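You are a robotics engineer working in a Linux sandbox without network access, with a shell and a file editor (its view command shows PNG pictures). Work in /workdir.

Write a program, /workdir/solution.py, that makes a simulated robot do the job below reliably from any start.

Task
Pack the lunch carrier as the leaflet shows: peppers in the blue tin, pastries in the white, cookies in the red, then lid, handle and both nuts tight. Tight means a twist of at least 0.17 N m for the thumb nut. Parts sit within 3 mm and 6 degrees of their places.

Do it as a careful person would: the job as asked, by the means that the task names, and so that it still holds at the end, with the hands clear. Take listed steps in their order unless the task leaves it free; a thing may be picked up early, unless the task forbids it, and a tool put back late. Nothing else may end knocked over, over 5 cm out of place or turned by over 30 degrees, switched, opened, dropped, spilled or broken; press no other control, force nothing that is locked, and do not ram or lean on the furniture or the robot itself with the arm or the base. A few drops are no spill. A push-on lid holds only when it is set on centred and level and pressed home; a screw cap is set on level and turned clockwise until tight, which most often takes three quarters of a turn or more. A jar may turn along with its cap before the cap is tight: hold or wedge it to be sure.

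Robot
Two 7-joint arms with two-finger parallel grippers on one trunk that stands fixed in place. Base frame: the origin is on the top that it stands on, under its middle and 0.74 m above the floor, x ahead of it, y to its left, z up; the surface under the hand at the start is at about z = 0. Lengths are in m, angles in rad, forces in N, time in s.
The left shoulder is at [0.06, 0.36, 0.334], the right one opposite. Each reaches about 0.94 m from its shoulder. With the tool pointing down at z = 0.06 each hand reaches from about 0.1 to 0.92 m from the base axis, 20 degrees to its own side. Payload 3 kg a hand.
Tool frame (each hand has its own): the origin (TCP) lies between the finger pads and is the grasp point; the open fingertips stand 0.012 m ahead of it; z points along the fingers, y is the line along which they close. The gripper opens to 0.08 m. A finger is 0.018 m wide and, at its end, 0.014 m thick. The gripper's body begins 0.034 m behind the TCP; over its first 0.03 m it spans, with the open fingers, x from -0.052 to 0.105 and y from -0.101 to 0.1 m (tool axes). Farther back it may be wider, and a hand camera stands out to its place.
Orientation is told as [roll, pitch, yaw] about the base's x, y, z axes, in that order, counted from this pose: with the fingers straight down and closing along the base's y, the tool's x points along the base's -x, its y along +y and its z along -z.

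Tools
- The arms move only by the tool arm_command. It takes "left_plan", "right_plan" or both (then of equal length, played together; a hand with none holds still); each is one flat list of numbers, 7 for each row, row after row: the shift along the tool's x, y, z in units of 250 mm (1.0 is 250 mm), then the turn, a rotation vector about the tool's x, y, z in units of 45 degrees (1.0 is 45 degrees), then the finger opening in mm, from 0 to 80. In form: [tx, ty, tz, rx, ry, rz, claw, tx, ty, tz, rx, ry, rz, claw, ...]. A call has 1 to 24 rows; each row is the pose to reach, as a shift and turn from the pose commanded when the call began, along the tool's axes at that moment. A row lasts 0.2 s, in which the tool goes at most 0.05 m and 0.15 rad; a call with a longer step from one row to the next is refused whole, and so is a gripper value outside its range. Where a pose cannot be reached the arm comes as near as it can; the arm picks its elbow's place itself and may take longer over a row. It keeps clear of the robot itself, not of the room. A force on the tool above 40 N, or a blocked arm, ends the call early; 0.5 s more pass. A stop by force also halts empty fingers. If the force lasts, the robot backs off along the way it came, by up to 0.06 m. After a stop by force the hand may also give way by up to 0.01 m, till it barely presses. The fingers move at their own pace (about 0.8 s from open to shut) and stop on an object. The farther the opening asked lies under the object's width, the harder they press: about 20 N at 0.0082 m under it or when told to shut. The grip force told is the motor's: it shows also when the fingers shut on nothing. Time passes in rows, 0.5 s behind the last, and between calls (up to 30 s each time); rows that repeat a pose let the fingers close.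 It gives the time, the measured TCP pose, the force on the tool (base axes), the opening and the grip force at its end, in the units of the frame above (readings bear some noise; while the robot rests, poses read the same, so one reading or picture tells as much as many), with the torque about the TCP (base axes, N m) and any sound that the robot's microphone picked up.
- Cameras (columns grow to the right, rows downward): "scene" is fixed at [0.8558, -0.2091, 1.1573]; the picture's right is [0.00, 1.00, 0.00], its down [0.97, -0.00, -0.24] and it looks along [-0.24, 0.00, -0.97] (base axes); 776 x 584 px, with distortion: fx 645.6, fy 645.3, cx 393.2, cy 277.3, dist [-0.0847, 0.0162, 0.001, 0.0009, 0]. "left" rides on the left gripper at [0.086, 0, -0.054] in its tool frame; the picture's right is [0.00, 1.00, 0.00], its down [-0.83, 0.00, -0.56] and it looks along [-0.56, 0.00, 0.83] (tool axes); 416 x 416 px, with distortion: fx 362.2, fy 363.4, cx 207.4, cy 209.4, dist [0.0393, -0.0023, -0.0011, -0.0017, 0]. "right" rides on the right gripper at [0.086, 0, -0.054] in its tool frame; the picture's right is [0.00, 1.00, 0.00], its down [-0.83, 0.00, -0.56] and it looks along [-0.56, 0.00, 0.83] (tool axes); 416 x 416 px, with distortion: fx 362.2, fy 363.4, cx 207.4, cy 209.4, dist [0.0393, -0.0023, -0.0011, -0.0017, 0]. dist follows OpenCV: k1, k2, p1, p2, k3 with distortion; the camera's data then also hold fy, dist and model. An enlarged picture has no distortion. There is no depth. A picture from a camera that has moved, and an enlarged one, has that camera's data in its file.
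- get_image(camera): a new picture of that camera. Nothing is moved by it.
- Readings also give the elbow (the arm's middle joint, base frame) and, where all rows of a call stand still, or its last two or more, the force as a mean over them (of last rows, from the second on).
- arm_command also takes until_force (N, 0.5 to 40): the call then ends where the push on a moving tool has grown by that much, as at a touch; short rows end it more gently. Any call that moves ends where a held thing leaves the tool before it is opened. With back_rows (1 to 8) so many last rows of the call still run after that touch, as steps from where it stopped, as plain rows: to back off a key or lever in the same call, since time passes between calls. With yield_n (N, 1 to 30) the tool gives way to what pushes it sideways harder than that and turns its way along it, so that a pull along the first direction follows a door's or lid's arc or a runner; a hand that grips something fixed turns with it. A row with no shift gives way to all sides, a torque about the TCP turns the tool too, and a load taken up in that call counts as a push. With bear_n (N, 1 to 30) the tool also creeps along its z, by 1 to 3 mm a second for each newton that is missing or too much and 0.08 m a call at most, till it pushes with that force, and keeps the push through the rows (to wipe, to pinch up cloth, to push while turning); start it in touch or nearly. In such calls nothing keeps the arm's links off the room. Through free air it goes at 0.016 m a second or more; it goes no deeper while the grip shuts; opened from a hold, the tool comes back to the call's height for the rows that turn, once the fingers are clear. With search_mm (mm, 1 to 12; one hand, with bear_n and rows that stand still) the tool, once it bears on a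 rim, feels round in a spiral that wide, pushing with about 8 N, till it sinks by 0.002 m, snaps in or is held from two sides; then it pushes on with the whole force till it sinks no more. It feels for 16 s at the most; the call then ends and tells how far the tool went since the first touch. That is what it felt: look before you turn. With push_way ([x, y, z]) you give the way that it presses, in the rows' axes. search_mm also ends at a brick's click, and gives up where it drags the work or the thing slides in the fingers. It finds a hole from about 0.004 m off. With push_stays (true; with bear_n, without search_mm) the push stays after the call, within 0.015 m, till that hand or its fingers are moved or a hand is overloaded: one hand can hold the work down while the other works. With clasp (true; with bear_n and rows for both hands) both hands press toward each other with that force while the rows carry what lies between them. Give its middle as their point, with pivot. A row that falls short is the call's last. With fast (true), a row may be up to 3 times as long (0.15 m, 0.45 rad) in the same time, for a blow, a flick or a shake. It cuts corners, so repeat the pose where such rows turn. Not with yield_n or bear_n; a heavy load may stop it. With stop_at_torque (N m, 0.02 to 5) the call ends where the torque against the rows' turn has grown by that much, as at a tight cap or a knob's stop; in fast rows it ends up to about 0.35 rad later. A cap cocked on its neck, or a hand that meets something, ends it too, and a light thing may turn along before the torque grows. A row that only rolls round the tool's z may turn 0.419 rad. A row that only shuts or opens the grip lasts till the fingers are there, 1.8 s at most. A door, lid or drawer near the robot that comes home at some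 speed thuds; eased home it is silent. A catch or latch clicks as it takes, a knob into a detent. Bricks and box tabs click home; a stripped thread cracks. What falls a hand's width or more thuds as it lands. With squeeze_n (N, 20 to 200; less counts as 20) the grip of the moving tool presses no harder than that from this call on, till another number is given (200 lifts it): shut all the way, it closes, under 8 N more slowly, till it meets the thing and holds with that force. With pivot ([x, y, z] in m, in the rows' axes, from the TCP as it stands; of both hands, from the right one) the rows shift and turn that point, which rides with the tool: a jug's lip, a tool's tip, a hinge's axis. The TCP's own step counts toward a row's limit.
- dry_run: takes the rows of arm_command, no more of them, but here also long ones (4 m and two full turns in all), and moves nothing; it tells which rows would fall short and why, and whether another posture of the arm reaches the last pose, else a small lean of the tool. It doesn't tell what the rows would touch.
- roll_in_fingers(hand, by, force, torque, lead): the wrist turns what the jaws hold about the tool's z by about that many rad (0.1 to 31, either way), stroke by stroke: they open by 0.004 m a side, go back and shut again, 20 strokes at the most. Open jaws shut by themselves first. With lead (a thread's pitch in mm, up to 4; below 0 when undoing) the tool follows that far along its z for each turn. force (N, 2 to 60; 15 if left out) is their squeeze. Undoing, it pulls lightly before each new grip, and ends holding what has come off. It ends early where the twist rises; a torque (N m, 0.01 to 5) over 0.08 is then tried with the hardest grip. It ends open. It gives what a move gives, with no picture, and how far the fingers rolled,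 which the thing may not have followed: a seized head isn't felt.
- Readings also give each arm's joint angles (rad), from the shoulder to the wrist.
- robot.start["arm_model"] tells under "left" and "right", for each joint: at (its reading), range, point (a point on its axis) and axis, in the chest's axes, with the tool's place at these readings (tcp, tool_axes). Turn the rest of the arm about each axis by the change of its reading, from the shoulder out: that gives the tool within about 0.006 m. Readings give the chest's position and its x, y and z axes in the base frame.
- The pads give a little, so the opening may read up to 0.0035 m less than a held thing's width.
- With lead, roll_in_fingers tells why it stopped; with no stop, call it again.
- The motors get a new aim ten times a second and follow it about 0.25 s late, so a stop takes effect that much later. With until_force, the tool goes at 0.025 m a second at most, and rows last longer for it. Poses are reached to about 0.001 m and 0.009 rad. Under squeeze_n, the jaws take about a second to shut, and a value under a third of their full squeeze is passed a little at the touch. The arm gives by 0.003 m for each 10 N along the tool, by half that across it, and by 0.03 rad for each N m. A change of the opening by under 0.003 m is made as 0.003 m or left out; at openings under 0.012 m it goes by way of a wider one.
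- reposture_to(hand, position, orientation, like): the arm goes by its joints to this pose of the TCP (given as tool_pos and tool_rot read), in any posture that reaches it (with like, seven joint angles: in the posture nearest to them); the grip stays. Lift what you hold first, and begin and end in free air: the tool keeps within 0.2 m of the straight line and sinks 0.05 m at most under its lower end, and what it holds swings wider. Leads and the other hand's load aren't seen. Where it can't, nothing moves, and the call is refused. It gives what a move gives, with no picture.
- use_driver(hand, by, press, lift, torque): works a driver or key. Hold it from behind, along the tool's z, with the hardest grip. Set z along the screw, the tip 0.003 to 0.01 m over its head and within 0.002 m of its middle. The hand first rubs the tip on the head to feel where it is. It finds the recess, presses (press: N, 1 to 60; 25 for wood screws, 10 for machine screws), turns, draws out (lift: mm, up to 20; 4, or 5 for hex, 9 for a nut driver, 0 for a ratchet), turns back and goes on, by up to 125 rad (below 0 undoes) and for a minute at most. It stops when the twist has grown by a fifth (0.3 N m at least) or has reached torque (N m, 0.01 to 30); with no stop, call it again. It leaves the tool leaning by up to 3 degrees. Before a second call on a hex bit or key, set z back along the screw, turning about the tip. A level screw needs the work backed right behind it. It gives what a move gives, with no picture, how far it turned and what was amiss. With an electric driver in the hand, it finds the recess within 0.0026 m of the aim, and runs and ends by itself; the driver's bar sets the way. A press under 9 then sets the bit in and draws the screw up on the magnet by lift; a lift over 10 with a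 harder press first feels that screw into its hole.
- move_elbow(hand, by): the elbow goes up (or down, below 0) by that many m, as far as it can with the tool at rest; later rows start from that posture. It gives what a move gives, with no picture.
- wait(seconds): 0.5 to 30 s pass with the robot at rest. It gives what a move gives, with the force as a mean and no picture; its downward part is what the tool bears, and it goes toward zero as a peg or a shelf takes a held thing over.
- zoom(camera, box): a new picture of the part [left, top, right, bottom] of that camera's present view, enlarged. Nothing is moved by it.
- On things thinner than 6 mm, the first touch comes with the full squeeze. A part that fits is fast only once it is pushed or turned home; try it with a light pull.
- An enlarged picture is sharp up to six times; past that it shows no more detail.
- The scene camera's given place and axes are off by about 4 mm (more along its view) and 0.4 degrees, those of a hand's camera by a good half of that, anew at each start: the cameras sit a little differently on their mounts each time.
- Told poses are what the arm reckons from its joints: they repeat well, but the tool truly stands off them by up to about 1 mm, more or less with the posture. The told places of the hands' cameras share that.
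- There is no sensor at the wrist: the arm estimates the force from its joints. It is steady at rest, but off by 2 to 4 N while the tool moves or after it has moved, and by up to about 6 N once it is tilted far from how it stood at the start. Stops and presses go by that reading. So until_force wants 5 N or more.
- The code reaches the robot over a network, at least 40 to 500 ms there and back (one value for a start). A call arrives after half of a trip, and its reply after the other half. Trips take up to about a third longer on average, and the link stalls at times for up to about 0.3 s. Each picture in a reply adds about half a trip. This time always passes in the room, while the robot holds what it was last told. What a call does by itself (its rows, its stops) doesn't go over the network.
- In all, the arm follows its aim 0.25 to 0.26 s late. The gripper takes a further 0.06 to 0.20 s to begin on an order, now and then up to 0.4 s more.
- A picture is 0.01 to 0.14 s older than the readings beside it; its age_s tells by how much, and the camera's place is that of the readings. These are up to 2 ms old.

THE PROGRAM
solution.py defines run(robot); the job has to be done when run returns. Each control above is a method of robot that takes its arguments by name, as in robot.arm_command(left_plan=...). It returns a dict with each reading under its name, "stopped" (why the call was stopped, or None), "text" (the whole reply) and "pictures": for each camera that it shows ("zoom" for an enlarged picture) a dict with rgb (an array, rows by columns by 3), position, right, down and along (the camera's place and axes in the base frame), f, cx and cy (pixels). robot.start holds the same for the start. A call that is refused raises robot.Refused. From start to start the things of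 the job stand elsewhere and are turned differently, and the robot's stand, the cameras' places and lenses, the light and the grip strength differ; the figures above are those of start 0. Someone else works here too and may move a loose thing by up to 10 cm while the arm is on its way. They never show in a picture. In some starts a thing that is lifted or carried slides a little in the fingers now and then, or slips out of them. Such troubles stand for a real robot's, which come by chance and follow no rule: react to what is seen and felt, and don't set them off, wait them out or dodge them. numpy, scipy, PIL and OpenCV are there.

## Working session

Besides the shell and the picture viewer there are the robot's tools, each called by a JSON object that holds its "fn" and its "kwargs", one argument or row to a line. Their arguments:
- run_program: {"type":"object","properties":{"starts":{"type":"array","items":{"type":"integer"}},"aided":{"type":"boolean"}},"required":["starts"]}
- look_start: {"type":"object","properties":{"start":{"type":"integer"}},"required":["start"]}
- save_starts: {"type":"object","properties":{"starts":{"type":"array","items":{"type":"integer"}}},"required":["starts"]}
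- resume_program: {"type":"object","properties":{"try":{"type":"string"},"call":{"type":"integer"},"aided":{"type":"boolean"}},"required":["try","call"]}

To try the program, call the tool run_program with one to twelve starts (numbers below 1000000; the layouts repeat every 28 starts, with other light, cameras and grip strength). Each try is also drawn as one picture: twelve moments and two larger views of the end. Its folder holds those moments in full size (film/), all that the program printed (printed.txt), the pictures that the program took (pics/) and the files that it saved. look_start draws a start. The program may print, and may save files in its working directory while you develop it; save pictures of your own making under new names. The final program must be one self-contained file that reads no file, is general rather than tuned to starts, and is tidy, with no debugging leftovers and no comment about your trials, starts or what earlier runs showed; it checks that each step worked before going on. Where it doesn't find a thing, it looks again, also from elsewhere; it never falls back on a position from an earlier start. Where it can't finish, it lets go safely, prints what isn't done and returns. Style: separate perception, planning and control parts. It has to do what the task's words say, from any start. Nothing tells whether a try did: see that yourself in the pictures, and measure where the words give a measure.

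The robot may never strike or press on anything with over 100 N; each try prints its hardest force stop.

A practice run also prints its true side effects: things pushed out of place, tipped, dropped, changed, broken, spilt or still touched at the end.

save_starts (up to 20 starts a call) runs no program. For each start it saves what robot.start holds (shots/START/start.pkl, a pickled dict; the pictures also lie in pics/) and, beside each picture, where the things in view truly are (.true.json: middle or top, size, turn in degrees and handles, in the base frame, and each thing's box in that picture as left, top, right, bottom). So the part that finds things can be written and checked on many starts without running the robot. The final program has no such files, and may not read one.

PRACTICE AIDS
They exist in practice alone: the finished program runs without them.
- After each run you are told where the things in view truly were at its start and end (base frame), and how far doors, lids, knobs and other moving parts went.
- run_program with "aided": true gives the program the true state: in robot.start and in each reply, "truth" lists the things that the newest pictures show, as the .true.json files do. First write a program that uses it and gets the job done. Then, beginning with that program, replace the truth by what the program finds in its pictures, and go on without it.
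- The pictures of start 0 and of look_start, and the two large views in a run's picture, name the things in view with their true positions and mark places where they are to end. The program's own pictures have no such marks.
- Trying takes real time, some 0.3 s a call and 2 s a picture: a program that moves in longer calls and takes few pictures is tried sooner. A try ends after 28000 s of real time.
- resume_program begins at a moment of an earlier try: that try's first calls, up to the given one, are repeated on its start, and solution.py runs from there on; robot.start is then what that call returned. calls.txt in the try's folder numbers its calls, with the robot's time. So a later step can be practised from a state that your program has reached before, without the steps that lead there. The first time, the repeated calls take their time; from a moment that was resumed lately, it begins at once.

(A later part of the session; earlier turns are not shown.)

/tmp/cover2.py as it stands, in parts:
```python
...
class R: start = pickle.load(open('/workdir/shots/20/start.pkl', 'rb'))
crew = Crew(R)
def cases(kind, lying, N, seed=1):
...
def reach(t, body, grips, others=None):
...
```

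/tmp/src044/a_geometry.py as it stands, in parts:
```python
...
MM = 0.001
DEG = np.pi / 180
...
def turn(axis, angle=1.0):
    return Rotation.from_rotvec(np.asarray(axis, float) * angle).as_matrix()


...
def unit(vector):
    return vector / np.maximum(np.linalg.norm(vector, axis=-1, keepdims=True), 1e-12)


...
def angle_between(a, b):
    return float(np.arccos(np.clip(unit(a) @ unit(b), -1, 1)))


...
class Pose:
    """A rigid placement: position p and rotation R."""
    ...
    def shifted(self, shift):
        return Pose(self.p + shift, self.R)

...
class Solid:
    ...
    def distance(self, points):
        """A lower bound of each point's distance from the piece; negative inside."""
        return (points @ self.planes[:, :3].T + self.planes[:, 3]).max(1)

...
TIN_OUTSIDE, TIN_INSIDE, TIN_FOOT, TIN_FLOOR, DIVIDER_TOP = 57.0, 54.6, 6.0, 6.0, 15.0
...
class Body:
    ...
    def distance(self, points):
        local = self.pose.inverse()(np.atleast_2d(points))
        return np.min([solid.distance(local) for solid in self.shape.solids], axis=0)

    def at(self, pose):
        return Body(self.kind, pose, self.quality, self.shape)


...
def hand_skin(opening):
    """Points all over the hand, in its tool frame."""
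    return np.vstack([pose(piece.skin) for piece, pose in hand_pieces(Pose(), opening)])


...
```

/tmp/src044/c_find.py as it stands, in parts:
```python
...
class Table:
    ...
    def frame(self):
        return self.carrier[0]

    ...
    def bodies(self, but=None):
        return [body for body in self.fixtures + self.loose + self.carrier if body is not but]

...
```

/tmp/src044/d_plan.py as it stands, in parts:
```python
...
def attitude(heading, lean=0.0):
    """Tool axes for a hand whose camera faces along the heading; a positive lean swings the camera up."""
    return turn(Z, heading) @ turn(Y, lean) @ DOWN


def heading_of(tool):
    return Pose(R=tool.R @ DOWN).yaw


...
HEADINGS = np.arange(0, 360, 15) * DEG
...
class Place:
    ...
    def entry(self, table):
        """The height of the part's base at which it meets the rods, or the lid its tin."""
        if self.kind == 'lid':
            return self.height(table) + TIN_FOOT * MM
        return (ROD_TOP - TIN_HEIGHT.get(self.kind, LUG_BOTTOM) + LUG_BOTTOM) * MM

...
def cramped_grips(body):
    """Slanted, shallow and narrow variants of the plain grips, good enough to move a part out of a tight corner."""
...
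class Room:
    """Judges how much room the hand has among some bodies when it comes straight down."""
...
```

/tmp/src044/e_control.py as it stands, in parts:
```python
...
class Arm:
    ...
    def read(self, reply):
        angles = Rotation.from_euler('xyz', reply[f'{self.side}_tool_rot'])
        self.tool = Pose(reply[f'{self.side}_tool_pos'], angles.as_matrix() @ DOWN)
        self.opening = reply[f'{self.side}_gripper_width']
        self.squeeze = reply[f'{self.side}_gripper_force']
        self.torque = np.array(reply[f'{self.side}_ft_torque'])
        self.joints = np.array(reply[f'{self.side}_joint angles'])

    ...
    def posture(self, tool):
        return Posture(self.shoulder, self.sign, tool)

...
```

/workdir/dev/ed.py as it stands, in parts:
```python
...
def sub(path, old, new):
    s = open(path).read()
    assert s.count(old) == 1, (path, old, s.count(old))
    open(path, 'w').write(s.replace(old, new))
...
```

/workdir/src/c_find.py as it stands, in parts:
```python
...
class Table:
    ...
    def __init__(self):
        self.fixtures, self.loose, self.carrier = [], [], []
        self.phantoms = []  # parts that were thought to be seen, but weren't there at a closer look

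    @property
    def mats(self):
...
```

```bash
cd /workdir; cat /tmp/cover2.py; echo ------; cat dev/x9.py; echo -----; cat dev/wrap.py; echo ----; cat dev/mocks.sh; ls runs | tail -30
```

```text
"""which grips reach a part at the foot of the carrier (picks only)"""
import sys, pickle, glob, time
src = ''.join(open(f).read() for f in sorted(glob.glob('/workdir/src/[a-z]_*.py')))
exec(compile(src, 'all', 'exec'))
class R: start = pickle.load(open('/workdir/shots/20/start.pkl', 'rb'))
crew = Crew(R)
def cases(kind, lying, N, seed=1):
    rng = np.random.default_rng(seed); n = 0
    while n < N:
        s = rng.integers(28); DET = pickle.load(open(f'/workdir/v/det{s}.pkl', 'rb'))
        t = Table()
        for k, v in DET.items(): setattr(t, k, [Body(x[0], Pose(x[1], x[2]), 0.8) for x in v])
        names = ['blue tin', 'pepper', 'white tin', 'pastry', 'red tin', 'cookie', 'lid', 'handle', 'nut']
        done = names[:names.index(kind)]
        same = [b for b in t.loose if b.kind == kind]
        same = sorted(same, key=lambda b: np.linalg.norm(b.centre - t.frame.centre))[rng.integers(1, len(same) + 1):]
        t.loose = [b for b in t.loose if b.kind not in done and b.kind != kind] + same
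        for k in done:
            if k in SEATS: t.carrier.append(Body(k, t.frame.pose.raised(SEATS[k] * MM)))
        a, r, yaw = rng.uniform(30, 150) * DEG, (57 * MM + SHAPES[kind].solids[0].points[:, 0].max() + rng.uniform(0, 30) * MM), rng.uniform(0, 2 * np.pi)
        Rm = turn(Z, yaw) @ (turn(Y, FALLEN_TILT[kind]) if lying else np.eye(3))
        c = t.frame.pose.p + r * np.array([np.cos(a), np.sin(a), 0])
        body = at_rest(Body(kind, Pose(c - Rm @ SHAPES[kind].centre, Rm)), t.mats)
        if min(o.distance(body.skin).min() for o in t.loose + t.carrier) < 0.1 * MM: continue
        n += 1; t.loose.append(body); yield s, t, body, r, a
def reach(t, body, grips, others=None):
    others = others or t.bodies(but=body)
    terrain, own, rough = Terrain(others, 2 * MM), Terrain([body], 2 * MM), None
    origins = [body.pose.spun(a) for a in HEADINGS] if not body.fallen else [body.pose]
    for g in sorted(grips, key=lambda g: g.cost):
        skin = g.pose(hand_skin(g.wide)); coarse = skin[::23]
        for o in origins:
            if terrain.gap(o(coarse)) > 1.2 * MM and terrain.gap(o(skin)) > 1.2 * MM and own.gap(o(skin)) > 1.2 * MM:
                rough = rough or Room(others)
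                if any(rough.effort(arm, arm.posture(o @ g.pose)) < np.inf for arm in crew.arms): return g
def fine(body, leans, asides, backs):
    if body.fallen:
        plain = sorted(righting_grips(body, [(2, 3.5)]), key=lambda grip: (body.pose.R @ grip.pose.R)[2, 2])[:2] + end_grips(body)
    else:
        hold = HOLDS[body.kind]; plain = [Grip(Pose(Z * hold.height * MM, attitude(0)), hold.width * MM)]
    return [Grip(grip.pose @ Pose(np.array([aside, 0, -back]) * MM, turn(Y, lean * DEG)), grip.width, abs(lean) / 16 + abs(aside) / 4 + back, 5 * MM)
            for grip, lean, aside, back in itertools.product(plain, leans, asides, backs)]
if __name__ == '__main__':
    kind, lying, N = sys.argv[1], int(sys.argv[2]), int(sys.argv[3]); bad = np.zeros(4, int)
    for s, t, body, r, a in cases(kind, lying, N):
        if reach(t, body, [g for g in cramped_grips(body) if g.play < 6 * MM]): continue
        g1 = reach(t, body, fine(body, range(-56, 57, 4), (-8, -4, 0, 4, 8), (0, 3, 5.8)))
        g2 = g1 or reach(t, body, fine(body, range(-56, 57, 8), (-8, -4, 0, 4, 8), (0, 3)), t.fixtures + t.carrier)
        away = unit((body.centre - t.frame.centre) * (1, 1, 0)); moved = [b.at(b.pose.shifted(-away * 35 * MM)) for b in t.carrier]
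        g3 = reach(t, body, [g for g in cramped_grips(body) if g.play < 6 * MM], t.fixtures + t.loose[:-1] + moved)
        bad += [1, not g1, not g2, not g3]
        print(' ', s, (t.frame.pose.inverse()(body.centre) / MM).round(), 'r', round(r / MM), 'tilt', round(body.pose.tilt / DEG), 'fine', bool(g1) and (round(angle_between((body.pose.R @ g1.pose.R)[:, 2], -Z) / DEG), round(g1.cost, 1)), 'no neighbours', bool(g2), 'carrier moved', bool(g3), flush=True)
    print(kind, lying, 'of', N, 'fail now/fine/fine without neighbours/carrier moved', bad)
------

# ---------------------------------------------------------------- saboteur: drops parts on their way to the carrier
SCRIPTS = {  # kind -> distances (mm) from the goal at which it is dropped, one per carry
 0.5391: dict(skip=('pepper',), drops={'white tin': [40], 'pastry': [30, 100], 'cookie': [20, 60, 100], 'handle': [60], 'nut': [40]}),
 0.5621: dict(skip=('pastry',), drops={'blue tin': [20], 'pepper': [15, 45, 90], 'red tin': [110], 'cookie': [35], 'lid': [30], 'nut': [90]}),
 0.5206: dict(skip=('pepper', 'pastry'), drops={'white tin': [0], 'red tin': [0], 'cookie': [0, 10, 80], 'lid': [0], 'handle': [0, 120], 'nut': [0]}),
}
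SCRIPT = dict(skip=(), drops={})
_advance = Crew.advance
def advance(self, goals):
    for arm, goal in goals.items():
        backs = SCRIPT['drops'].get(arm.load and arm.load.kind)
        if backs and np.linalg.norm((goal.p - self.table.frame.centre)[:2]) < 0.1 and goal.p[2] > 0.17:
            route = transit(arm, goal, Terrain(self.table.bodies(), 15 * MM))
            if len(route) > 23: arm.run(route[:6]); return
            back = backs.pop(0); route = route + [route[-1]] * 2
            k = int(np.argmin([abs(np.linalg.norm((p.p - goal.p)[:2]) - back * MM) for p in route]))
            k += back == 0
            rows, claw = arm.plan(route[:k + 2]), arm.claw
            for row in rows[k:]: row[6] = min(80, arm.opening / MM + 12)
            r = self.robot.arm_command(**{f'{arm.side}_plan': np.ravel(rows).tolist()})
            arm.read(r); arm.aim, arm.claw = arm.tool, rows[-1][6] * MM
            arm.run([claw])
            log('DROP', arm.load.kind, back, arm.carried.centre / MM)
            self.check_load(arm)
    return _advance(self, goals)
Crew.advance = advance
_steps2, _run2 = Packer.steps, run
def steps(self): return [s for s in _steps2(self) if s[0].split()[-1] not in SCRIPT['skip']]
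Packer.steps = _steps = steps
def run(robot):
    key = min(SCRIPTS, key=lambda k: abs(k - robot.start['left_tool_pos'][0]))
    if abs(key - robot.start['left_tool_pos'][0]) < 2e-4: SCRIPT.update(SCRIPTS[key])
    _run2(robot)
-----


# ---------------------------------------------------------------- development wrapper
import base64, pickle, time, sys, traceback
np.set_printoptions(precision=2, suppress=True, linewidth=200)
CALLS, CLOCK, SHOT, LAST = [0], [0.0], [0], []
def fmt(b): return f"{b.kind} p={np.round(b.pose.p*1000,2)} yaw={b.pose.yaw/DEG:.1f} tilt={b.pose.tilt/DEG:.1f} q={b.quality:.2f}"
LOG, TRUTH, JOINTS = open('log.txt', 'w'), open('truth.txt', 'w'), open('joints.txt', 'w')
def log(*a): print(f'[{CALLS[0]:4d} {CLOCK[0]:6.1f}]', *a, file=LOG, flush=True)
def say(*a): log(*a); print(f'[{CALLS[0]} {CLOCK[0]:.0f}]', *a)
def draw(view, bodies, scenery=(), k=2):
    im = cv2.resize(np.ascontiguousarray(view.rgb[:, :, ::-1]), None, fx=k, fy=k, interpolation=cv2.INTER_CUBIC)
    for b in bodies:
        P, N = contours(view, b, blinds_of([o for o in (*bodies, *scenery) if o is not b]))
        for u in (view.project(P) if len(P) else ()):
            cv2.circle(im, tuple(np.round(((u + 0.5) * k - 0.5) * 16).astype(int)), 14, (0, 255, 0), -1, cv2.LINE_AA, 4)
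    return im
class Spy:
    def __init__(self, robot, start): self._r, self.start, self.Refused = robot, start, robot.Refused
    def __getattr__(self, name):
        def call(**kw):
            r = getattr(self._r, name)(**kw)
            CALLS[0] += 1; CLOCK[0] = r.get('time_s', CLOCK[0])
            if name in ('get_image', 'zoom') and r.get('truth'):
                print(CALLS[0], kw.get('camera'), repr([(t['name'], t.get('centre'), t.get('yaw'), t.get('tilt'), t.get('foot_top_z'), {k: v for k, v in t.items() if k not in ('name', 'centre', 'yaw', 'tilt', 'foot_top_z', 'size', 'box')}) for t in r['truth']]), file=TRUTH, flush=True)
            if 'left_joint angles' in r: print(CALLS[0], r['left_joint angles'], r['right_joint angles'], file=JOINTS, flush=True)
            if name == 'dry_run':
                if 'fall short' in r['text']: log('   dry', list(kw), r['text'][:160].replace('\n', ' '))
            elif name == 'move_elbow': log('    elbow', kw['hand'], np.array(r[kw['hand'] + '_joint angles']), r['stopped'] or '', [l for l in r['text'].splitlines() if 'leant' in l] or '')
            elif name not in ('get_image', 'zoom'):
                sides = LAST[:] = [s for s in ('left', 'right') if f'{s}_plan' in kw or kw.get('hand') == s] or LAST
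                extra = [l for l in r['text'].splitlines() if not l.startswith(('left_', 'right_', 'chest', 'time')) and 'joints allow' not in l]
                log('   ', name[:3], {k: len(v) // 7 if 'plan' in k else v for k, v in kw.items()},
                    *[f"{s[0]} {np.array(r[s + '_tool_pos']) * 1000} h{r[s + '_tool_rot'][2] / DEG:.1f} F{np.array(r[s + '_ft_force'])} Tz{r[s + '_ft_torque'][2]} w{r[s + '_gripper_width'] * 1000:.1f}/{r[s + '_gripper_force']}" for s in sides],
                    (r['stopped'] or '')[-110:], ' '.join(extra)[:200] if not r['stopped'] or len(extra) > 1 else '')
            return r
        return call
def plain(b): return (b.kind, b.pose.p.tolist(), b.pose.R.tolist())
def unplain(t): return Body(t[0], Pose(t[1], t[2]), 0.8)
def plainview(v):
    return dict(png=cv2.imencode('.png', np.ascontiguousarray(v.rgb))[1], told=(v.told.p, v.told.R), mount=(v.mount.p, v.mount.R), focal=v.focal, middle=v.middle, lens=v.lens,
                blinds=[((FINGER + HAND).index(s), p.p, p.R, m) for s, p, m in v.blinds])
def shown(caller, before, bodies, views, scenery, extra='', **dump):
    SHOT[0] += 1
    log(f' fit{SHOT[0]:03d}', caller, '|', ' | '.join(f'{fmt(b)} d={(b.centre - a.centre) / MM} r={turn_vector(b.pose.R @ a.pose.R.T) / DEG}' for a, b in zip(before, bodies)),
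        'slips', [np.round(v.slip / MM, 1).tolist() for v in views], extra)
    cv2.imwrite(f'fit{SHOT[0]:03d}_{caller}.jpg', np.hstack([cv2.resize(draw(v, bodies, scenery), (832, 832)) for v in views]), [cv2.IMWRITE_JPEG_QUALITY, 88])
    pickle.dump(dict(dump, bodies=[plain(b) for b in before], after=[plain(b) for b in bodies], views=[plainview(v) for v in views], scenery=[plain(b) for b in scenery]), open(f'fit{SHOT[0]:03d}_{caller}.pkl', 'wb'))
_fit_well, _refit = fit_well, refit
def fit_well(bodies, views, beliefs, reach=4 * MM, scenery=(), calibrate=False):
    before, t = [b.at(b.pose) for b in bodies], time.process_time()
    _fit_well(bodies, views, beliefs, reach, scenery, calibrate)
    extra = f'paint {paint_match(bodies[0], views, scenery):.2f} cpu {time.process_time() - t:.1f}' + (f' mount {views[0].mount.p / MM} {turn_vector(views[0].mount.R) / DEG}' if calibrate else '')
    shown(sys._getframe(1).f_code.co_name, before, bodies, views, scenery, extra, beliefs=beliefs, reach=reach)
def refit(body, views, mats, scenery=(), reach=6 * MM, least_paint=0.0):
    out = _refit(body, views, mats, scenery, reach, least_paint)
    if sys._getframe(1).f_code.co_name == 'pick': shown('pick', [body], [out], views, scenery, mats=mats and [plain(b) for b in mats])
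    return out
def traced(cls, name, describe=lambda *a: ''):
    inner = getattr(cls, name)
    def outer(self, *a, **k):
        log(name, *[x.kind if hasattr(x, 'kind') else x.side if hasattr(x, 'side') else '' for x in a])
        t = time.process_time()
        try: out = inner(self, *a, **k)
        except Mishap as m:
            if not getattr(m, 'told', 0): log('MISHAP in', name, m); m.told = 1
            raise
        except (ValueError, IndexError) as m:
            if not getattr(m, 'told', 0): log('MISHAP BUG', traceback.format_exc()); m.told = 1
            raise
        text = describe(self, out, *a)
        if text: log(name, '->', text, f'cpu {time.process_time() - t:.1f}')
        return out
    setattr(cls, name, outer)
def way_text(self, w, *a):
    if not w: return 'none'
    return f'{w.arm.side} pick {w.pick.p / MM} h{heading_of(w.pick) / DEG:.0f} lean {angle_between(w.pick.R[:, 2], -Z) / DEG:.0f} release {w.release.p / MM} h{heading_of(w.release) / DEG:.0f} lean {angle_between(w.release.R[:, 2], -Z) / DEG:.0f} gripcost {w.grip.cost}'
traced(Crew, 'choose', way_text)
traced(Crew, 'survey', lambda self, out: '\n' + '\n'.join(fmt(b) for b in self.table.bodies()))
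traced(Crew, 'inspect', lambda self, out, body: fmt(body))
traced(Crew, 'pick', lambda self, out, *a: str(out))
traced(Crew, 'set_down')
traced(Packer, 'seek', lambda self, out, *a: str(out))
_locate_part = Table.locate_part
def locate_part(self, views, kind, spot, but=None):
    t, out = time.process_time(), _locate_part(self, views, kind, spot, but)
    shown('locate', [out] if out else [], [out] if out else [], views, self.bodies(but), f'{kind} at {spot / MM} lodges {out and self.lodges(out)} cpu {time.process_time() - t:.0f}', kind=kind, spot=spot)
    return out
Table.locate_part = locate_part
traced(Crew, 'gauge', lambda self, out, arm, *a: f'load in tool {arm.load.pose.p / MM} nominal {arm.transfer.grip.pose.inverse().p / MM} rot {turn_vector(arm.load.pose.R @ arm.transfer.grip.pose.R) / DEG}')
traced(Packer, 'confirm', lambda self, out, place, *a: f'rel {place.base(self.table).pose.inverse()(self.table.carrier[-1].pose.p) / MM} want {place.spot} error {place.error(self.table, self.table.carrier[-1])[0] / MM:.1f} mm {place.error(self.table, self.table.carrier[-1])[1] / DEG:.1f} deg')
for _n in ('fetch', 'rearrange', 'fill', 'stack', 'tighten', 'screw', 'take_stock', 'retire'):
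    if hasattr(Packer, _n): traced(Packer, _n)
_play = play
def play(routes, **options):
    plans = {arm: arm.plan(route[:ROWS_PER_CALL]) for arm, route in routes.items()}
    ends = {arm: ([p for p in route[:ROWS_PER_CALL] if isinstance(p, Pose)] or [None])[-1] for arm, route in routes.items()}
    stopped = _play(routes, **options)
    for arm, end in ends.items():
        if end and not stopped and not arm.is_at(end, 4 * MM, 2 * DEG):
            log('STALL', arm.side, 'want', end.p / MM, f'h{heading_of(end) / DEG:.0f}', 'gap', arm.tool.gap(end)[0] / MM, arm.tool.gap(end)[1] / DEG, arm.joints, arm.other.joints,
                arm.robot.dry_run(**{f'{arm.side}_plan': np.ravel(arm.plan(straight(arm.aim, end)[:24])).tolist()})['text'][:400])
    return stopped
traced(Arm, 'twist', lambda self, out, *a: f'{out:.2f}')
def checkpoint(self):
    st = self.left.robot.start
    state = dict(calls=CALLS[0], shot=SHOT[0], table={k: [plain(b) for b in getattr(self.table, k)] for k in ('fixtures', 'loose', 'carrier')},
                 arms={a.side: (a.mount.p.tolist(), a.mount.R.tolist(), float(a.claw)) for a in self.arms},
                 start={'chest position': list(st['chest position']), 'arm_model': st['arm_model'],
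                        'lens': {s: {k: st['pictures'][s][k] for k in ('f', 'cx', 'cy')} for s in ('left', 'right')}})
    open(f'state{INDEX[0]:02d}.txt', 'w').write(repr(dict(state, index=INDEX[0])))
_persist, _steps, INDEX = Packer.persist, Packer.steps, [0]
def persist(self, name, step):
    if not self.table.carrier:
        try: self.take_stock()
        except Mishap as m: log('first survey failed', m)
    INDEX[0] += 1
    if self.table.carrier and not any(a.load for a in self.arms): checkpoint(self)
    log('=====', INDEX[0], name)
    if INDEX[0] >= STOP_AT: raise SystemExit
    done = _persist(self, name, step)
    log('done' if done else 'FAILED', name)
    return done
Packer.persist = persist
_run = run
def run(robot):
    start = dict(robot.start)
    if STATE:
        if 'left_joint angles' not in start: start = dict(robot.wait(seconds=0.5)); STATE['calls'] += 1
        CALLS[0], SHOT[0] = STATE['calls'], STATE['shot']
        start.update({k: v for k, v in STATE['start'].items() if k != 'lens'})
        start['pictures'] = {s: dict(v, rgb=np.zeros((416, 416, 3))) for s, v in STATE['start']['lens'].items()}
        def steps(self):
            for k, v in STATE['table'].items(): setattr(self.table, k, [unplain(t) for t in v])
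            for a in self.arms:
                p, R, a.claw = STATE['arms'][a.side]; a.mount = Pose(p, R)
            INDEX[0] = STATE.get('index', len(self.table.carrier)) - 1
            return _steps(self)[INDEX[0]:]
        Packer.steps = steps
    try: _run(Spy(robot, start))
    except SystemExit: say('stopped as asked')
    except Exception: log(traceback.format_exc()); print(traceback.format_exc()[-300:])
    say('end')
----
#!/bin/bash
# mocks.sh stop starts...
export OMP_NUM_THREADS=1 OPENBLAS_NUM_THREADS=1
stop=$1; shift
printf '%s\n' "$@" | xargs -P 2 -I{} sh -c "timeout 250 python3 /workdir/dev/mock.py {} $stop > /tmp/m{}.txt 2>&1"
for s in "$@"; do echo "-- $s: $(grep -c '] rearrange' /tmp/mock/$s/log.txt) rearr, $(grep -c ' dry ' /tmp/mock/$s/log.txt) dry"; grep -v "is packed" /tmp/m$s.txt | head -12 | cut -c1-200; done
037_start98
038_start107
039_start107
040_start107
041_start107
042_start107
043_start113
043_start115
043_start117
043_start118
043_start119
043_start123
043_start125
043_start126
043_start128
043_start134
043_start135
043_start139
044_start119
044_start123
044_start140
044_start142
044_start144
044_start148
044_start149
044_start150
044_start152
044_start155
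044_start157
044_start158
```

```bash
cd /workdir; cat dev/ed.py; cat dev/mock.py | head -150; cat dev/build.py
```

```text
A, B, C, D, E, F = [f'/workdir/src/{n}.py' for n in ('a_geometry', 'b_fit', 'c_find', 'd_plan', 'e_control', 'f_job')]
def sub(path, old, new):
    s = open(path).read()
    assert s.count(old) == 1, (path, old, s.count(old))
    open(path, 'w').write(s.replace(old, new))
def between(path, first, last, new):
    s = open(path).read()
    assert s.count(first) == 1, (path, first, s.count(first))
    a = s.index(first); b = s.index(last, a) if last else len(s)
    open(path, 'w').write(s[:a] + new + s[b:])
"""kinematic mock with min-norm IK: python3 dev/mock.py start"""
import sys, pickle, os, json, glob
sys.path.insert(0, '/workdir/dev'); import fk as FK
os.makedirs(f'/tmp/mock/{sys.argv[1]}', exist_ok=True); os.chdir(f'/tmp/mock/{sys.argv[1]}')
src = ''.join(open(f).read() for f in sorted(glob.glob('/workdir/src/[a-z]_*.py')))
exec(compile(src, 'all', 'exec'))
s = sys.argv[1]
DET = pickle.load(open(f'/workdir/v/det{s}.pkl', 'rb'))
def fit(bodies, views, *a, **k):
    for b in bodies: b.quality = 0.9
def fit_well(bodies, *a, **k): fit(bodies, None)
def paint_match(*a): return 1.0
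def lug_support(*a): return 1.0
TABLE = []
def _lc(self, views):
    if not self.carrier:
        for k, v in DET.items(): setattr(self, k, [Body(t[0], Pose(t[1], t[2]), 0.8) for t in v])
        TABLE.append(self)
    return True
Table.locate_fixtures = lambda self, v: True; Table.locate_carrier = _lc; Table.locate_parts = lambda self, v: True
Crew.inspect = lambda self, body: self.look_round(body.centre, 0.24 + body.shape.radius)
Arm.stroke = lambda self, m, *a, f=Arm.stroke: (f(self, m, *a), 1)[1]
Arm.twist = lambda self, m: 1
STOP_AT, STATE = int(sys.argv[2]) if len(sys.argv) > 2 else 99, None
exec(compile(open('/workdir/dev/wrap.py').read().replace("cv2.imwrite(", "0 and (").replace("pickle.dump(", "0 and ("), 'wrap', 'exec'))
MODEL = {k: {n: np.array(v, float) for n, v in FK.S['arm_model'][k].items()} for k in ('left', 'right')}
RANGE = MODEL['left']['range']
def rod(axis, a):
    K = np.array([[0, -axis[2], axis[1]], [axis[2], 0, -axis[0]], [-axis[1], axis[0], 0]]) / np.linalg.norm(axis)
    return np.eye(3) + np.sin(a) * K + (1 - np.cos(a)) * K @ K
def fk(side, q):
    m = MODEL[side]; R, p = np.eye(3), np.array([0, 0, 0.334]); pts, axes = [], []
    for i in range(7):
        pts.append(R @ m['point'][i] + p); axes.append(R @ m['axis'][i])
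        r = rod(m['axis'][i], q[i] - m['at'][i]); p = p + R @ (m['point'][i] - r @ m['point'][i]); R = R @ r
    return np.array(pts), np.array(axes), Pose(R @ m['tcp'] + p, Rotation.from_matrix(R @ m['tool_axes'].T).as_matrix())
def follow(side, q, pose, null=None):
    for it in range(12):
        pts, ax, t = fk(side, q)
        e = np.r_[pose.p - t.p, turn_vector(pose.R @ t.R.T)]
        if np.abs(e).max() < 1e-4 and (it or null is None): break
        J = np.vstack([np.cross(ax, t.p - pts).T, ax.T]); W = np.ones(7)
        for _ in range(3):
            Jp = (J * W).T @ np.linalg.inv((J * W) @ J.T + 1e-4 * np.eye(6)); dq = Jp @ e
            if null is not None and not it: dq = dq + (np.eye(7) - Jp @ J) @ null
            dq *= min(1, 0.12 / np.abs(dq).max())
            over = (q + dq < RANGE[:, 0]) | (q + dq > RANGE[:, 1])
            if not over.any(): break
            W[over] = 0
        q = np.clip(q + dq, RANGE[:, 0], RANGE[:, 1])
    return q, np.abs(e).max() < 3e-3
BALL = np.vstack([LINK_BALL])
INWARD = {k: -np.sign(MODEL[k]['axis'][5][1]) * (1 if k == 'left' else -1) for k in MODEL}
def links(side, q):
    p, a, t = fk(side, q)
    m = [np.linspace(p[0], p[2], 6)[1:], p[3] + np.outer((-.055, 0, .055), a[3]), np.linspace(p[4], p[4] + 0.384 * a[4] * (1 if side == 'left' else -1), 8), p[4] + FOREARM_BULGE @ (a[4] * (1 if side == 'left' else -1), a[5] * INWARD[side])]
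    return (np.vstack(m)[:, None] + BALL).reshape(-1, 3)
STATS = dict(elbow=0, hinge=0, link=1, hand=1, repost=0)
class Robot:
    class Refused(Exception): pass
    def __init__(self):
        self.start = pickle.load(open(f'/workdir/shots/{s}/start.pkl', 'rb'))
        self.t = 0; self.w = dict(left=0.08, right=0.08)
        self.q = {k: np.array(self.start[f'{k}_joint angles']) for k in self.w}
        self.pose = {k: Pose(self.start[f'{k}_tool_pos'], DOWN) for k in self.w}
        self.tall = None
    def reply(self):
        r = dict(self.start, time_s=self.t, stopped=None, text='')
        for k in self.w:
            r[f'{k}_tool_pos'] = self.pose[k].p; r[f'{k}_tool_rot'] = Rotation.from_matrix(self.pose[k].R @ DOWN).as_euler('xyz'); r[f'{k}_gripper_width'] = (self.w[k] or 0.0227); r[f'{k}_gripper_force'] = 20 * (self.w[k] == 0)
            r[f'{k}_joint angles'] = self.q[k].round(3).tolist()
        return r
    def arm_command(self, **kw):
        tall = Terrain([Body(t[0], Pose(t[1], t[2])) for t in DET['fixtures'] if t[0] == 'leaflet'] + (TABLE[0].carrier if TABLE else []), 6 * MM)
        for k in self.w:
            if f'{k}_plan' in kw:
                rows = np.array(kw[f'{k}_plan']).reshape(-1, 7); assert len(rows) <= 24
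                base = last = self.pose[k]; worst = 1; short = 0; hand = 1
                for row in rows:
                    new = base @ Pose(row[:3] * 0.25, turn(row[3:6], 45 * DEG)); d, a = last.gap(new); last = new
                    assert d <= 0.05 and a <= 0.15 or d < 0.002 and a < 0.419, (d, a)
                    self.q[k], ok = follow(k, self.q[k], new); self.w[k] = row[6] * MM
                    self.pose[k] = new if ok else fk(k, self.q[k])[2]; short += not ok
                    worst = min(worst, tall.gap(links(k, self.q[k])))
                    if new.p[0] < 0.42 and new.p[1] > -0.15: hand = min(hand, tall.gap(self.pose[k](hand_skin(0.04)[::3]) ))
                    STATS['hinge'] = max(STATS['hinge'], abs(np.sin(self.q[k][1]) * np.sin(self.q[k][2])))
                STATS['link'] = min(STATS['link'], worst)
                if worst < 0.005: print(f'[{CALLS[0]}] LINK', k, round(worst / MM), self.q[k], new.p)
                if hand < 0 and np.linalg.norm((new.p - TABLE[0].frame.pose.p)[:2]) > 0.1: print(f'[{CALLS[0]}] HAND', k, round(hand / MM), new.p)
                if short: print(f'[{CALLS[0]}] SHORT', k, short, self.q[k], new.p)
                self.t += (0.5 + 0.2 * len(rows)) / (('left_plan' in kw) + ('right_plan' in kw))
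                if kw.get('until_force'): self.t += base.gap(new)[0] / 0.025
        d = np.linalg.norm(self.pose['left'].p - self.pose['right'].p)
        if d < 0.2: print(f'[{CALLS[0]}] CLOSE', d)
        return self.reply()
    def move_elbow(self, hand, by):
        q = self.q[hand]; STATS['elbow'] += 1; self.t += 1.2
        for _ in range(8):
            tries = [follow(hand, q, self.pose[hand], np.eye(7)[2] * d) for d in (-0.1, 0.1)]
            q = max([q] + [t for t, ok in tries if ok], key=lambda t: fk(hand, t)[0][3][2])
        self.q[hand] = q
        return self.reply()
    def reposture_to(self, hand, position, orientation, like):
        self.q[hand] = np.array(like); STATS['repost'] += 1; self.t += 6
        return self.reply()
    def dry_run(self, **kw):
        (name, rows), = kw.items(); k = name[:-5]; q = self.q[k]; last = self.pose[k]
        for n, row in enumerate(np.reshape(rows, (-1, 7))):
            new = self.pose[k] @ Pose(row[:3] * 0.25, turn(row[3:6], 45 * DEG))
            for share in (0.33, 0.67, 1): q, ok = follow(k, q, last.toward(new, share))
            last = new
            if not ok: return dict(text=f'fall short row {n} {q} {new.p}')
        return dict(text='ok')
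    def get_image(self, camera): return dict(self.reply(), pictures=self.start['pictures'])
    def zoom(self, camera, box): return dict(self.reply(), pictures={'zoom': self.start['pictures'][camera]})
    def wait(self, seconds): return self.reply()
t0 = time.process_time(); run(Robot()); print('start', s, 'cpu', round(time.process_time() - t0), {k: round(float(v), 3) for k, v in STATS.items()})
"""build.py [stop_at] [state file] [extra file]"""
import sys, glob
a = sys.argv[1:] + [''] * 3
src = ''.join(open(f).read() for f in sorted(glob.glob('/workdir/src/[a-z]_*.py')))
if a[0] != 'final':
    src += f"\nSTOP_AT = {a[0] or 99}\nSTATE = {open(a[1]).read() if a[1] not in ('', '-') else None}\n"
    if a[2]: src += open(a[2]).read()
    src += open('/workdir/dev/wrap.py').read()
open('/workdir/solution.py', 'w').write(src)
compile(src, 'solution.py', 'exec')
```

```bash
cd /workdir; python3 - <<'EOF'
import sys; sys.path.insert(0,'dev')
from ed import *
s = open(D).read()
s += '''

MOST_SLIDE = 42 * MM  # how far the carrier may be moved from where it stood
SHOVE_OPENING, SHOVE_HEIGHT, RUN_UP = 30 * MM, 45 * MM, 10 * MM


@dataclass
class Shove:
    """One way to slide the carrier over the table: with which arm, where the fingers meet it, and by what shift."""
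    arm: object
    contact: Pose
    shift: np.ndarray

    @property
    def run_up(self):
        return unit(self.shift) * RUN_UP

    @property
    def start(self):
        return self.contact.shifted(-self.run_up)

    @property
    def end(self):
        return self.contact.shifted(self.shift)


def shoves(arms, table, body):
    """The ways to slide the carrier away from a part at its foot, with two fingertips against its lowest tin. Best first."""
    foot, others = table.frame.pose.p, table.fixtures + table.loose
    room, beside, hand = Room(table.bodies()), Room(others), hand_skin(SHOVE_OPENING)
    wall, ways = np.sqrt((TIN_OUTSIDE * MM) ** 2 - (SHOVE_OPENING / 2) ** 2), []
    for heading, length in itertools.product(HEADINGS, np.array([25, 33, 40]) * MM):
        ahead = turn(Z, heading) @ X
        before, after = (np.linalg.norm((body.centre - foot - ahead * gone)[:2]) for gone in (0, length))
        useful = len(table.carrier) > 1 and before < 130 * MM and after > before + length / 2
        free = min(other.distance(table.frame.skin + ahead * length).min() for other in others) > 3 * MM
        if not useful or not free or np.linalg.norm(table.slid + ahead * length) > MOST_SLIDE:
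            continue
        for arm, (facing, lean) in itertools.product(arms, ((0, -30), (0, -45), (180, 30), (180, 45), (180, 55))):
            axes = attitude(heading + facing * DEG, lean * DEG)
            tips = (hand[hand[:, 2] > 0] @ axes.T @ ahead).max()
            way = Shove(arm, Pose(foot - ahead * (wall + tips) + Z * SHOVE_HEIGHT, axes), ahead * length)
            cost = room.cost(np.vstack([way.start(hand), way.contact(hand[hand[:, 2] < -20 * MM])])) + beside.cost(way.end(hand))
            if cost < np.inf:
                effort = max(room.effort(arm, arm.posture(tool)) for tool in (way.start, way.end))
                ways.append((cost + effort - (after - before) / (2 * MM), way))
    return [way for cost, way in sorted(ways, key=lambda entry: entry[0]) if cost < np.inf]
'''
open(D,'w').write(s)
sub(C, """        self.phantoms = []  # parts that were thought to be seen, but weren't there at a closer look
""", """        self.phantoms = []  # parts that were thought to be seen, but weren't there at a closer look
        self.slid = np.zeros(3)  # how far the carrier has been pushed
""")
EOF
cat > /tmp/cover3.py <<'EOF'
import sys; sys.path.insert(0, '/tmp')
argv, sys.argv = sys.argv, sys.argv[:1]
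exec(open('/tmp/cover2.py').read().split("if __name__")[0])
kind, lying, N = argv[1], int(argv[2]), int(argv[3]); bad = np.zeros(3, int)
for s, t, body, r, a in cases(kind, lying, N):
    narrow = [g for g in cramped_grips(body) if g.play < 6 * MM]
    if reach(t, body, narrow): continue
    t0 = time.time(); ways = shoves(crew.arms, t, body); dt = time.time() - t0
    ok = None
    if ways:
        w = ways[0]; moved = [b.at(b.pose.shifted(w.shift)) for b in t.carrier]
        ok = reach(t, body, narrow, t.fixtures + t.loose[:-1] + moved)
    bad += [1, not ways, not ok]
    print(' ', s, ((body.centre - t.frame.pose.p) / MM).round(), 'r', round(r / MM), 'ways', len(ways), ways and (w.arm.side, (w.shift / MM).round()[:2].tolist(), round(heading_of(w.contact) / DEG), round(angle_between(w.contact.R[:, 2], -Z) / DEG), round(w.arm.posture(w.start).strain, 1)), 'then', bool(ok), f'{dt:.1f}s', flush=True)
print(kind, lying, 'of', N, 'fail now / no shove / fail after', bad)
EOF
export OMP_NUM_THREADS=1; (timeout 280 python3 /tmp/cover3.py cookie 0 40 > /tmp/c1.txt 2>&1 &  timeout 280 python3 /tmp/cover3.py pepper 1 40 > /tmp/c2.txt 2>&1; wait); cat /tmp/c1.txt /tmp/c2.txt
```

```text
  13 [-66.  48.  11.] r 81 ways 72 ('right', [28.0, -28.0], 135, 30, np.float64(0.0)) then True 1.7s
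  6 [ 16. 100.  16.] r 102 ways 45 ('right', [-35.0, -20.0], 30, 30, np.float64(0.0)) then True 1.2s
  22 [-49.  71.  11.] r 86 ways 57 ('right', [28.0, -28.0], 135, 30, np.float64(0.0)) then True 1.7s
  20 [-42.  83.  11.] r 93 ways 6 ('right', [28.0, -28.0], 135, 30, np.float64(0.0)) then True 1.5s
  20 [-77.  51.  11.] r 92 ways 6 ('right', [35.0, -20.0], 150, 30, np.float64(0.0)) then True 1.5s
  11 [-52.  80.  13.] r 95 ways 15 ('right', [28.0, -28.0], 135, 30, np.float64(0.0)) then True 1.5s
  12 [-64.  70.  11.] r 95 ways 48 ('right', [10.0, -39.0], 105, 30, np.float64(0.0)) then True 1.6s
  1 [-60.  76.  11.] r 97 ways 5 ('right', [35.0, -20.0], 150, 30, np.float64(0.0)) then True 1.1s
  11 [37. 75. 11.] r 83 ways 65 ('left', [-28.0, -28.0], 45, 45, np.float64(0.0)) then True 1.6s
  23 [-67.  46.  11.] r 81 ways 54 ('right', [28.0, -28.0], 135, 45, np.float64(0.0)) then True 1.5s
  7 [22. 77. 15.] r 80 ways 112 ('left', [-10.0, -39.0], 75, 30, np.float64(0.0)) then True 1.6s
  11 [33. 80. 13.] r 86 ways 63 ('left', [-28.0, -28.0], 45, 45, np.float64(0.0)) then True 1.6s
  19 [-75.  63.  11.] r 98 ways 1 ('right', [22.0, -13.0], 150, 30, np.float64(0.0)) then True 0.8s
  20 [-54.  60.  11.] r 81 ways 6 ('right', [35.0, -20.0], 150, 30, np.float64(0.0)) then True 1.4s
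  16 [-80.  52.  11.] r 96 ways 8 ('right', [35.0, -20.0], 150, 30, np.float64(0.0)) then True 1.3s
  26 [-85.  52.  11.] r 100 ways 0 [] then False 1.5s
cookie 0 of 40 fail now / no shove / fail after [16  1  1]
  6 [ 16. 100.  25.] r 101 ways 58 ('right', [-35.0, -20.0], -150, 30, np.float64(0.0)) then False 1.4s
  22 [-49.  71.  19.] r 86 ways 48 ('left', [-10.0, -39.0], -105, 30, np.float64(0.0)) then False 1.8s
  0 [40. 82. 19.] r 91 ways 21 ('right', [10.0, -39.0], 105, 30, np.float64(0.0)) then True 1.7s
  20 [-77.  51.  19.] r 92 ways 0 [] then False 1.9s
  17 [82. 49. 19.] r 96 ways 37 ('right', [-39.0, 10.0], 165, 30, np.float64(0.0)) then True 1.9s
  23 [-67.  46.  19.] r 81 ways 35 ('right', [10.0, -39.0], 105, 30, np.float64(0.0)) then True 1.9s
  9 [15. 93. 19.] r 94 ways 16 ('left', [-23.0, -23.0], 45, 45, np.float64(0.0)) then True 1.8s
  15 [73. 43. 19.] r 84 ways 20 ('left', [-9.0, -32.0], -105, 30, np.float64(0.0)) then True 1.9s
  17 [-24.  85.  25.] r 88 ways 21 ('right', [35.0, -20.0], 150, 30, np.float64(0.0)) then True 2.0s
  25 [-51.  83.  19.] r 98 ways 54 ('left', [-10.0, -39.0], -105, 30, np.float64(0.0)) then True 2.0s
  3 [16. 95. 19.] r 97 ways 83 ('left', [-28.0, -28.0], 45, 45, np.float64(0.0)) then False 1.7s
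  11 [33. 80. 19.] r 86 ways 59 ('left', [-35.0, -20.0], -150, 30, np.float64(0.0)) then True 1.8s
  19 [-75.  62.  19.] r 97 ways 0 [] then False 1.1s
  22 [71. 78. 19.] r 106 ways 54 ('left', [-20.0, -35.0], -120, 30, np.float64(0.0)) then True 1.6s
  20 [-53.  60.  19.] r 80 ways 0 [] then False 1.5s
  19 [19. 81. 19.] r 84 ways 31 ('left', [-39.0, -10.0], -165, 30, np.float64(0.0)) then False 0.9s
  16 [-80.  52.  19.] r 95 ways 3 ('left', [35.0, 20.0], -150, 30, np.float64(2.9)) then True 1.6s
  16 [34. 81. 19.] r 88 ways 62 ('left', [-35.0, -20.0], -150, 30, np.float64(0.0)) then True 1.4s
pepper 1 of 40 fail now / no shove / fail after [18  3  7]
```

```bash
cd /workdir; cat > /tmp/cover4.py <<'EOF'
import sys; sys.path.insert(0, '/tmp')
argv, sys.argv = sys.argv, sys.argv[:1]
exec(open('/tmp/cover2.py').read().split("if __name__")[0])
kind, lying, N = argv[1], int(argv[2]), int(argv[3]); bad = np.zeros(4, int)
for s, t, body, r, a in cases(kind, lying, N, int(argv[4])):
    narrow = [g for g in cramped_grips(body) if g.play < 6 * MM]
    if reach(t, body, narrow): continue
    ways = shoves(crew.arms, t, body)
    shifts = list(dict.fromkeys(tuple(w.shift.round(4)) for w in ways))
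    oks = []
    for sh in shifts:
        moved = [b.at(b.pose.shifted(np.array(sh))) for b in t.carrier]
        oks.append(bool(reach(t, body, narrow, t.fixtures + t.loose[:-1] + moved)))
        if oks[-1]: break
    bad += [1, not ways, not (oks and oks[0]), not any(oks)]
    print(' ', s, ((body.centre - t.frame.pose.p) / MM).round(), 'r', round(r / MM), 'shifts', len(shifts), oks, flush=True)
print(kind, lying, 'of', N, 'fail now / no shove / fail after best / after any', bad)
EOF
export OMP_NUM_THREADS=1; (timeout 200 python3 /tmp/cover4.py nut 0 24 2 > /tmp/c1.txt 2>&1 &  timeout 200 python3 /tmp/cover4.py pepper 1 50 1 > /tmp/c2.txt 2>&1; wait); cat /tmp/c1.txt /tmp/c2.txt
```

```text
  23 [38. 86.  6.] r 94 shifts 19 [True]
  9 [-35.  67.   6.] r 75 shifts 10 [True]
  15 [-28.  82.   6.] r 86 shifts 12 [True]
  20 [-28.  77.   6.] r 82 shifts 3 [True]
  26 [-30.  75.   6.] r 81 shifts 2 [False, False]
  27 [-65.  53.   6.] r 83 shifts 4 [False, False, False, False]
  19 [56. 51.  6.] r 75 shifts 10 [True]
  14 [-59.  66.   6.] r 89 shifts 15 [True]
  16 [-19.  93.   6.] r 95 shifts 5 [True]
  13 [-22.  92.   6.] r 94 shifts 21 [True]
  2 [28. 80.  6.] r 85 shifts 18 [True]
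  7 [-52.  62.   6.] r 81 shifts 13 [True]
  21 [-43.  69.   6.] r 82 shifts 15 [True]
  2 [-46.  55.   6.] r 72 shifts 20 [True]
  15 [-21.  82.   6.] r 84 shifts 12 [True]
  22 [-14.  87.   6.] r 88 shifts 9 [True]
  2 [29. 63.  6.] r 70 shifts 17 [True]
  7 [66. 47.  6.] r 81 shifts 17 [True]
nut 0 of 24 fail now / no shove / fail after best / after any [18  0  2  2]
  6 [ 16. 100.  25.] r 101 shifts 12 [False, True]
  22 [-49.  71.  19.] r 86 shifts 6 [False, False, False, False, False, False]
  0 [40. 82. 19.] r 91 shifts 6 [True]
  20 [-77.  51.  19.] r 92 shifts 0 []
  17 [82. 49. 19.] r 96 shifts 8 [True]
  23 [-67.  46.  19.] r 81 shifts 7 [True]
  9 [15. 93. 19.] r 94 shifts 2 [True]
  15 [73. 43. 19.] r 84 shifts 4 [True]
  17 [-24.  85.  25.] r 88 shifts 6 [True]
  25 [-51.  83.  19.] r 98 shifts 9 [True]
  3 [16. 95. 19.] r 97 shifts 13 [False, True]
  11 [33. 80. 19.] r 86 shifts 10 [True]
  19 [-75.  62.  19.] r 97 shifts 0 []
  22 [71. 78. 19.] r 106 shifts 12 [True]
  20 [-53.  60.  19.] r 80 shifts 0 []
  19 [19. 81. 19.] r 84 shifts 4 [False, False, False, False]
  16 [-80.  52.  19.] r 95 shifts 3 [True]
  16 [34. 81. 19.] r 88 shifts 9 [True]
  26 [-85.  52.  19.] r 99 shifts 0 []
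  24 [22. 85. 19.] r 88 shifts 6 [True]
  6 [-22.  98.  25.] r 101 shifts 10 [True]
  4 [23. 98. 25.] r 100 shifts 9 [True]
  9 [39. 68. 19.] r 79 shifts 0 []
  10 [-50.  78.  19.] r 92 shifts 5 [True]
pepper 1 of 50 fail now / no shove / fail after best / after any [24  5  9  7]
```

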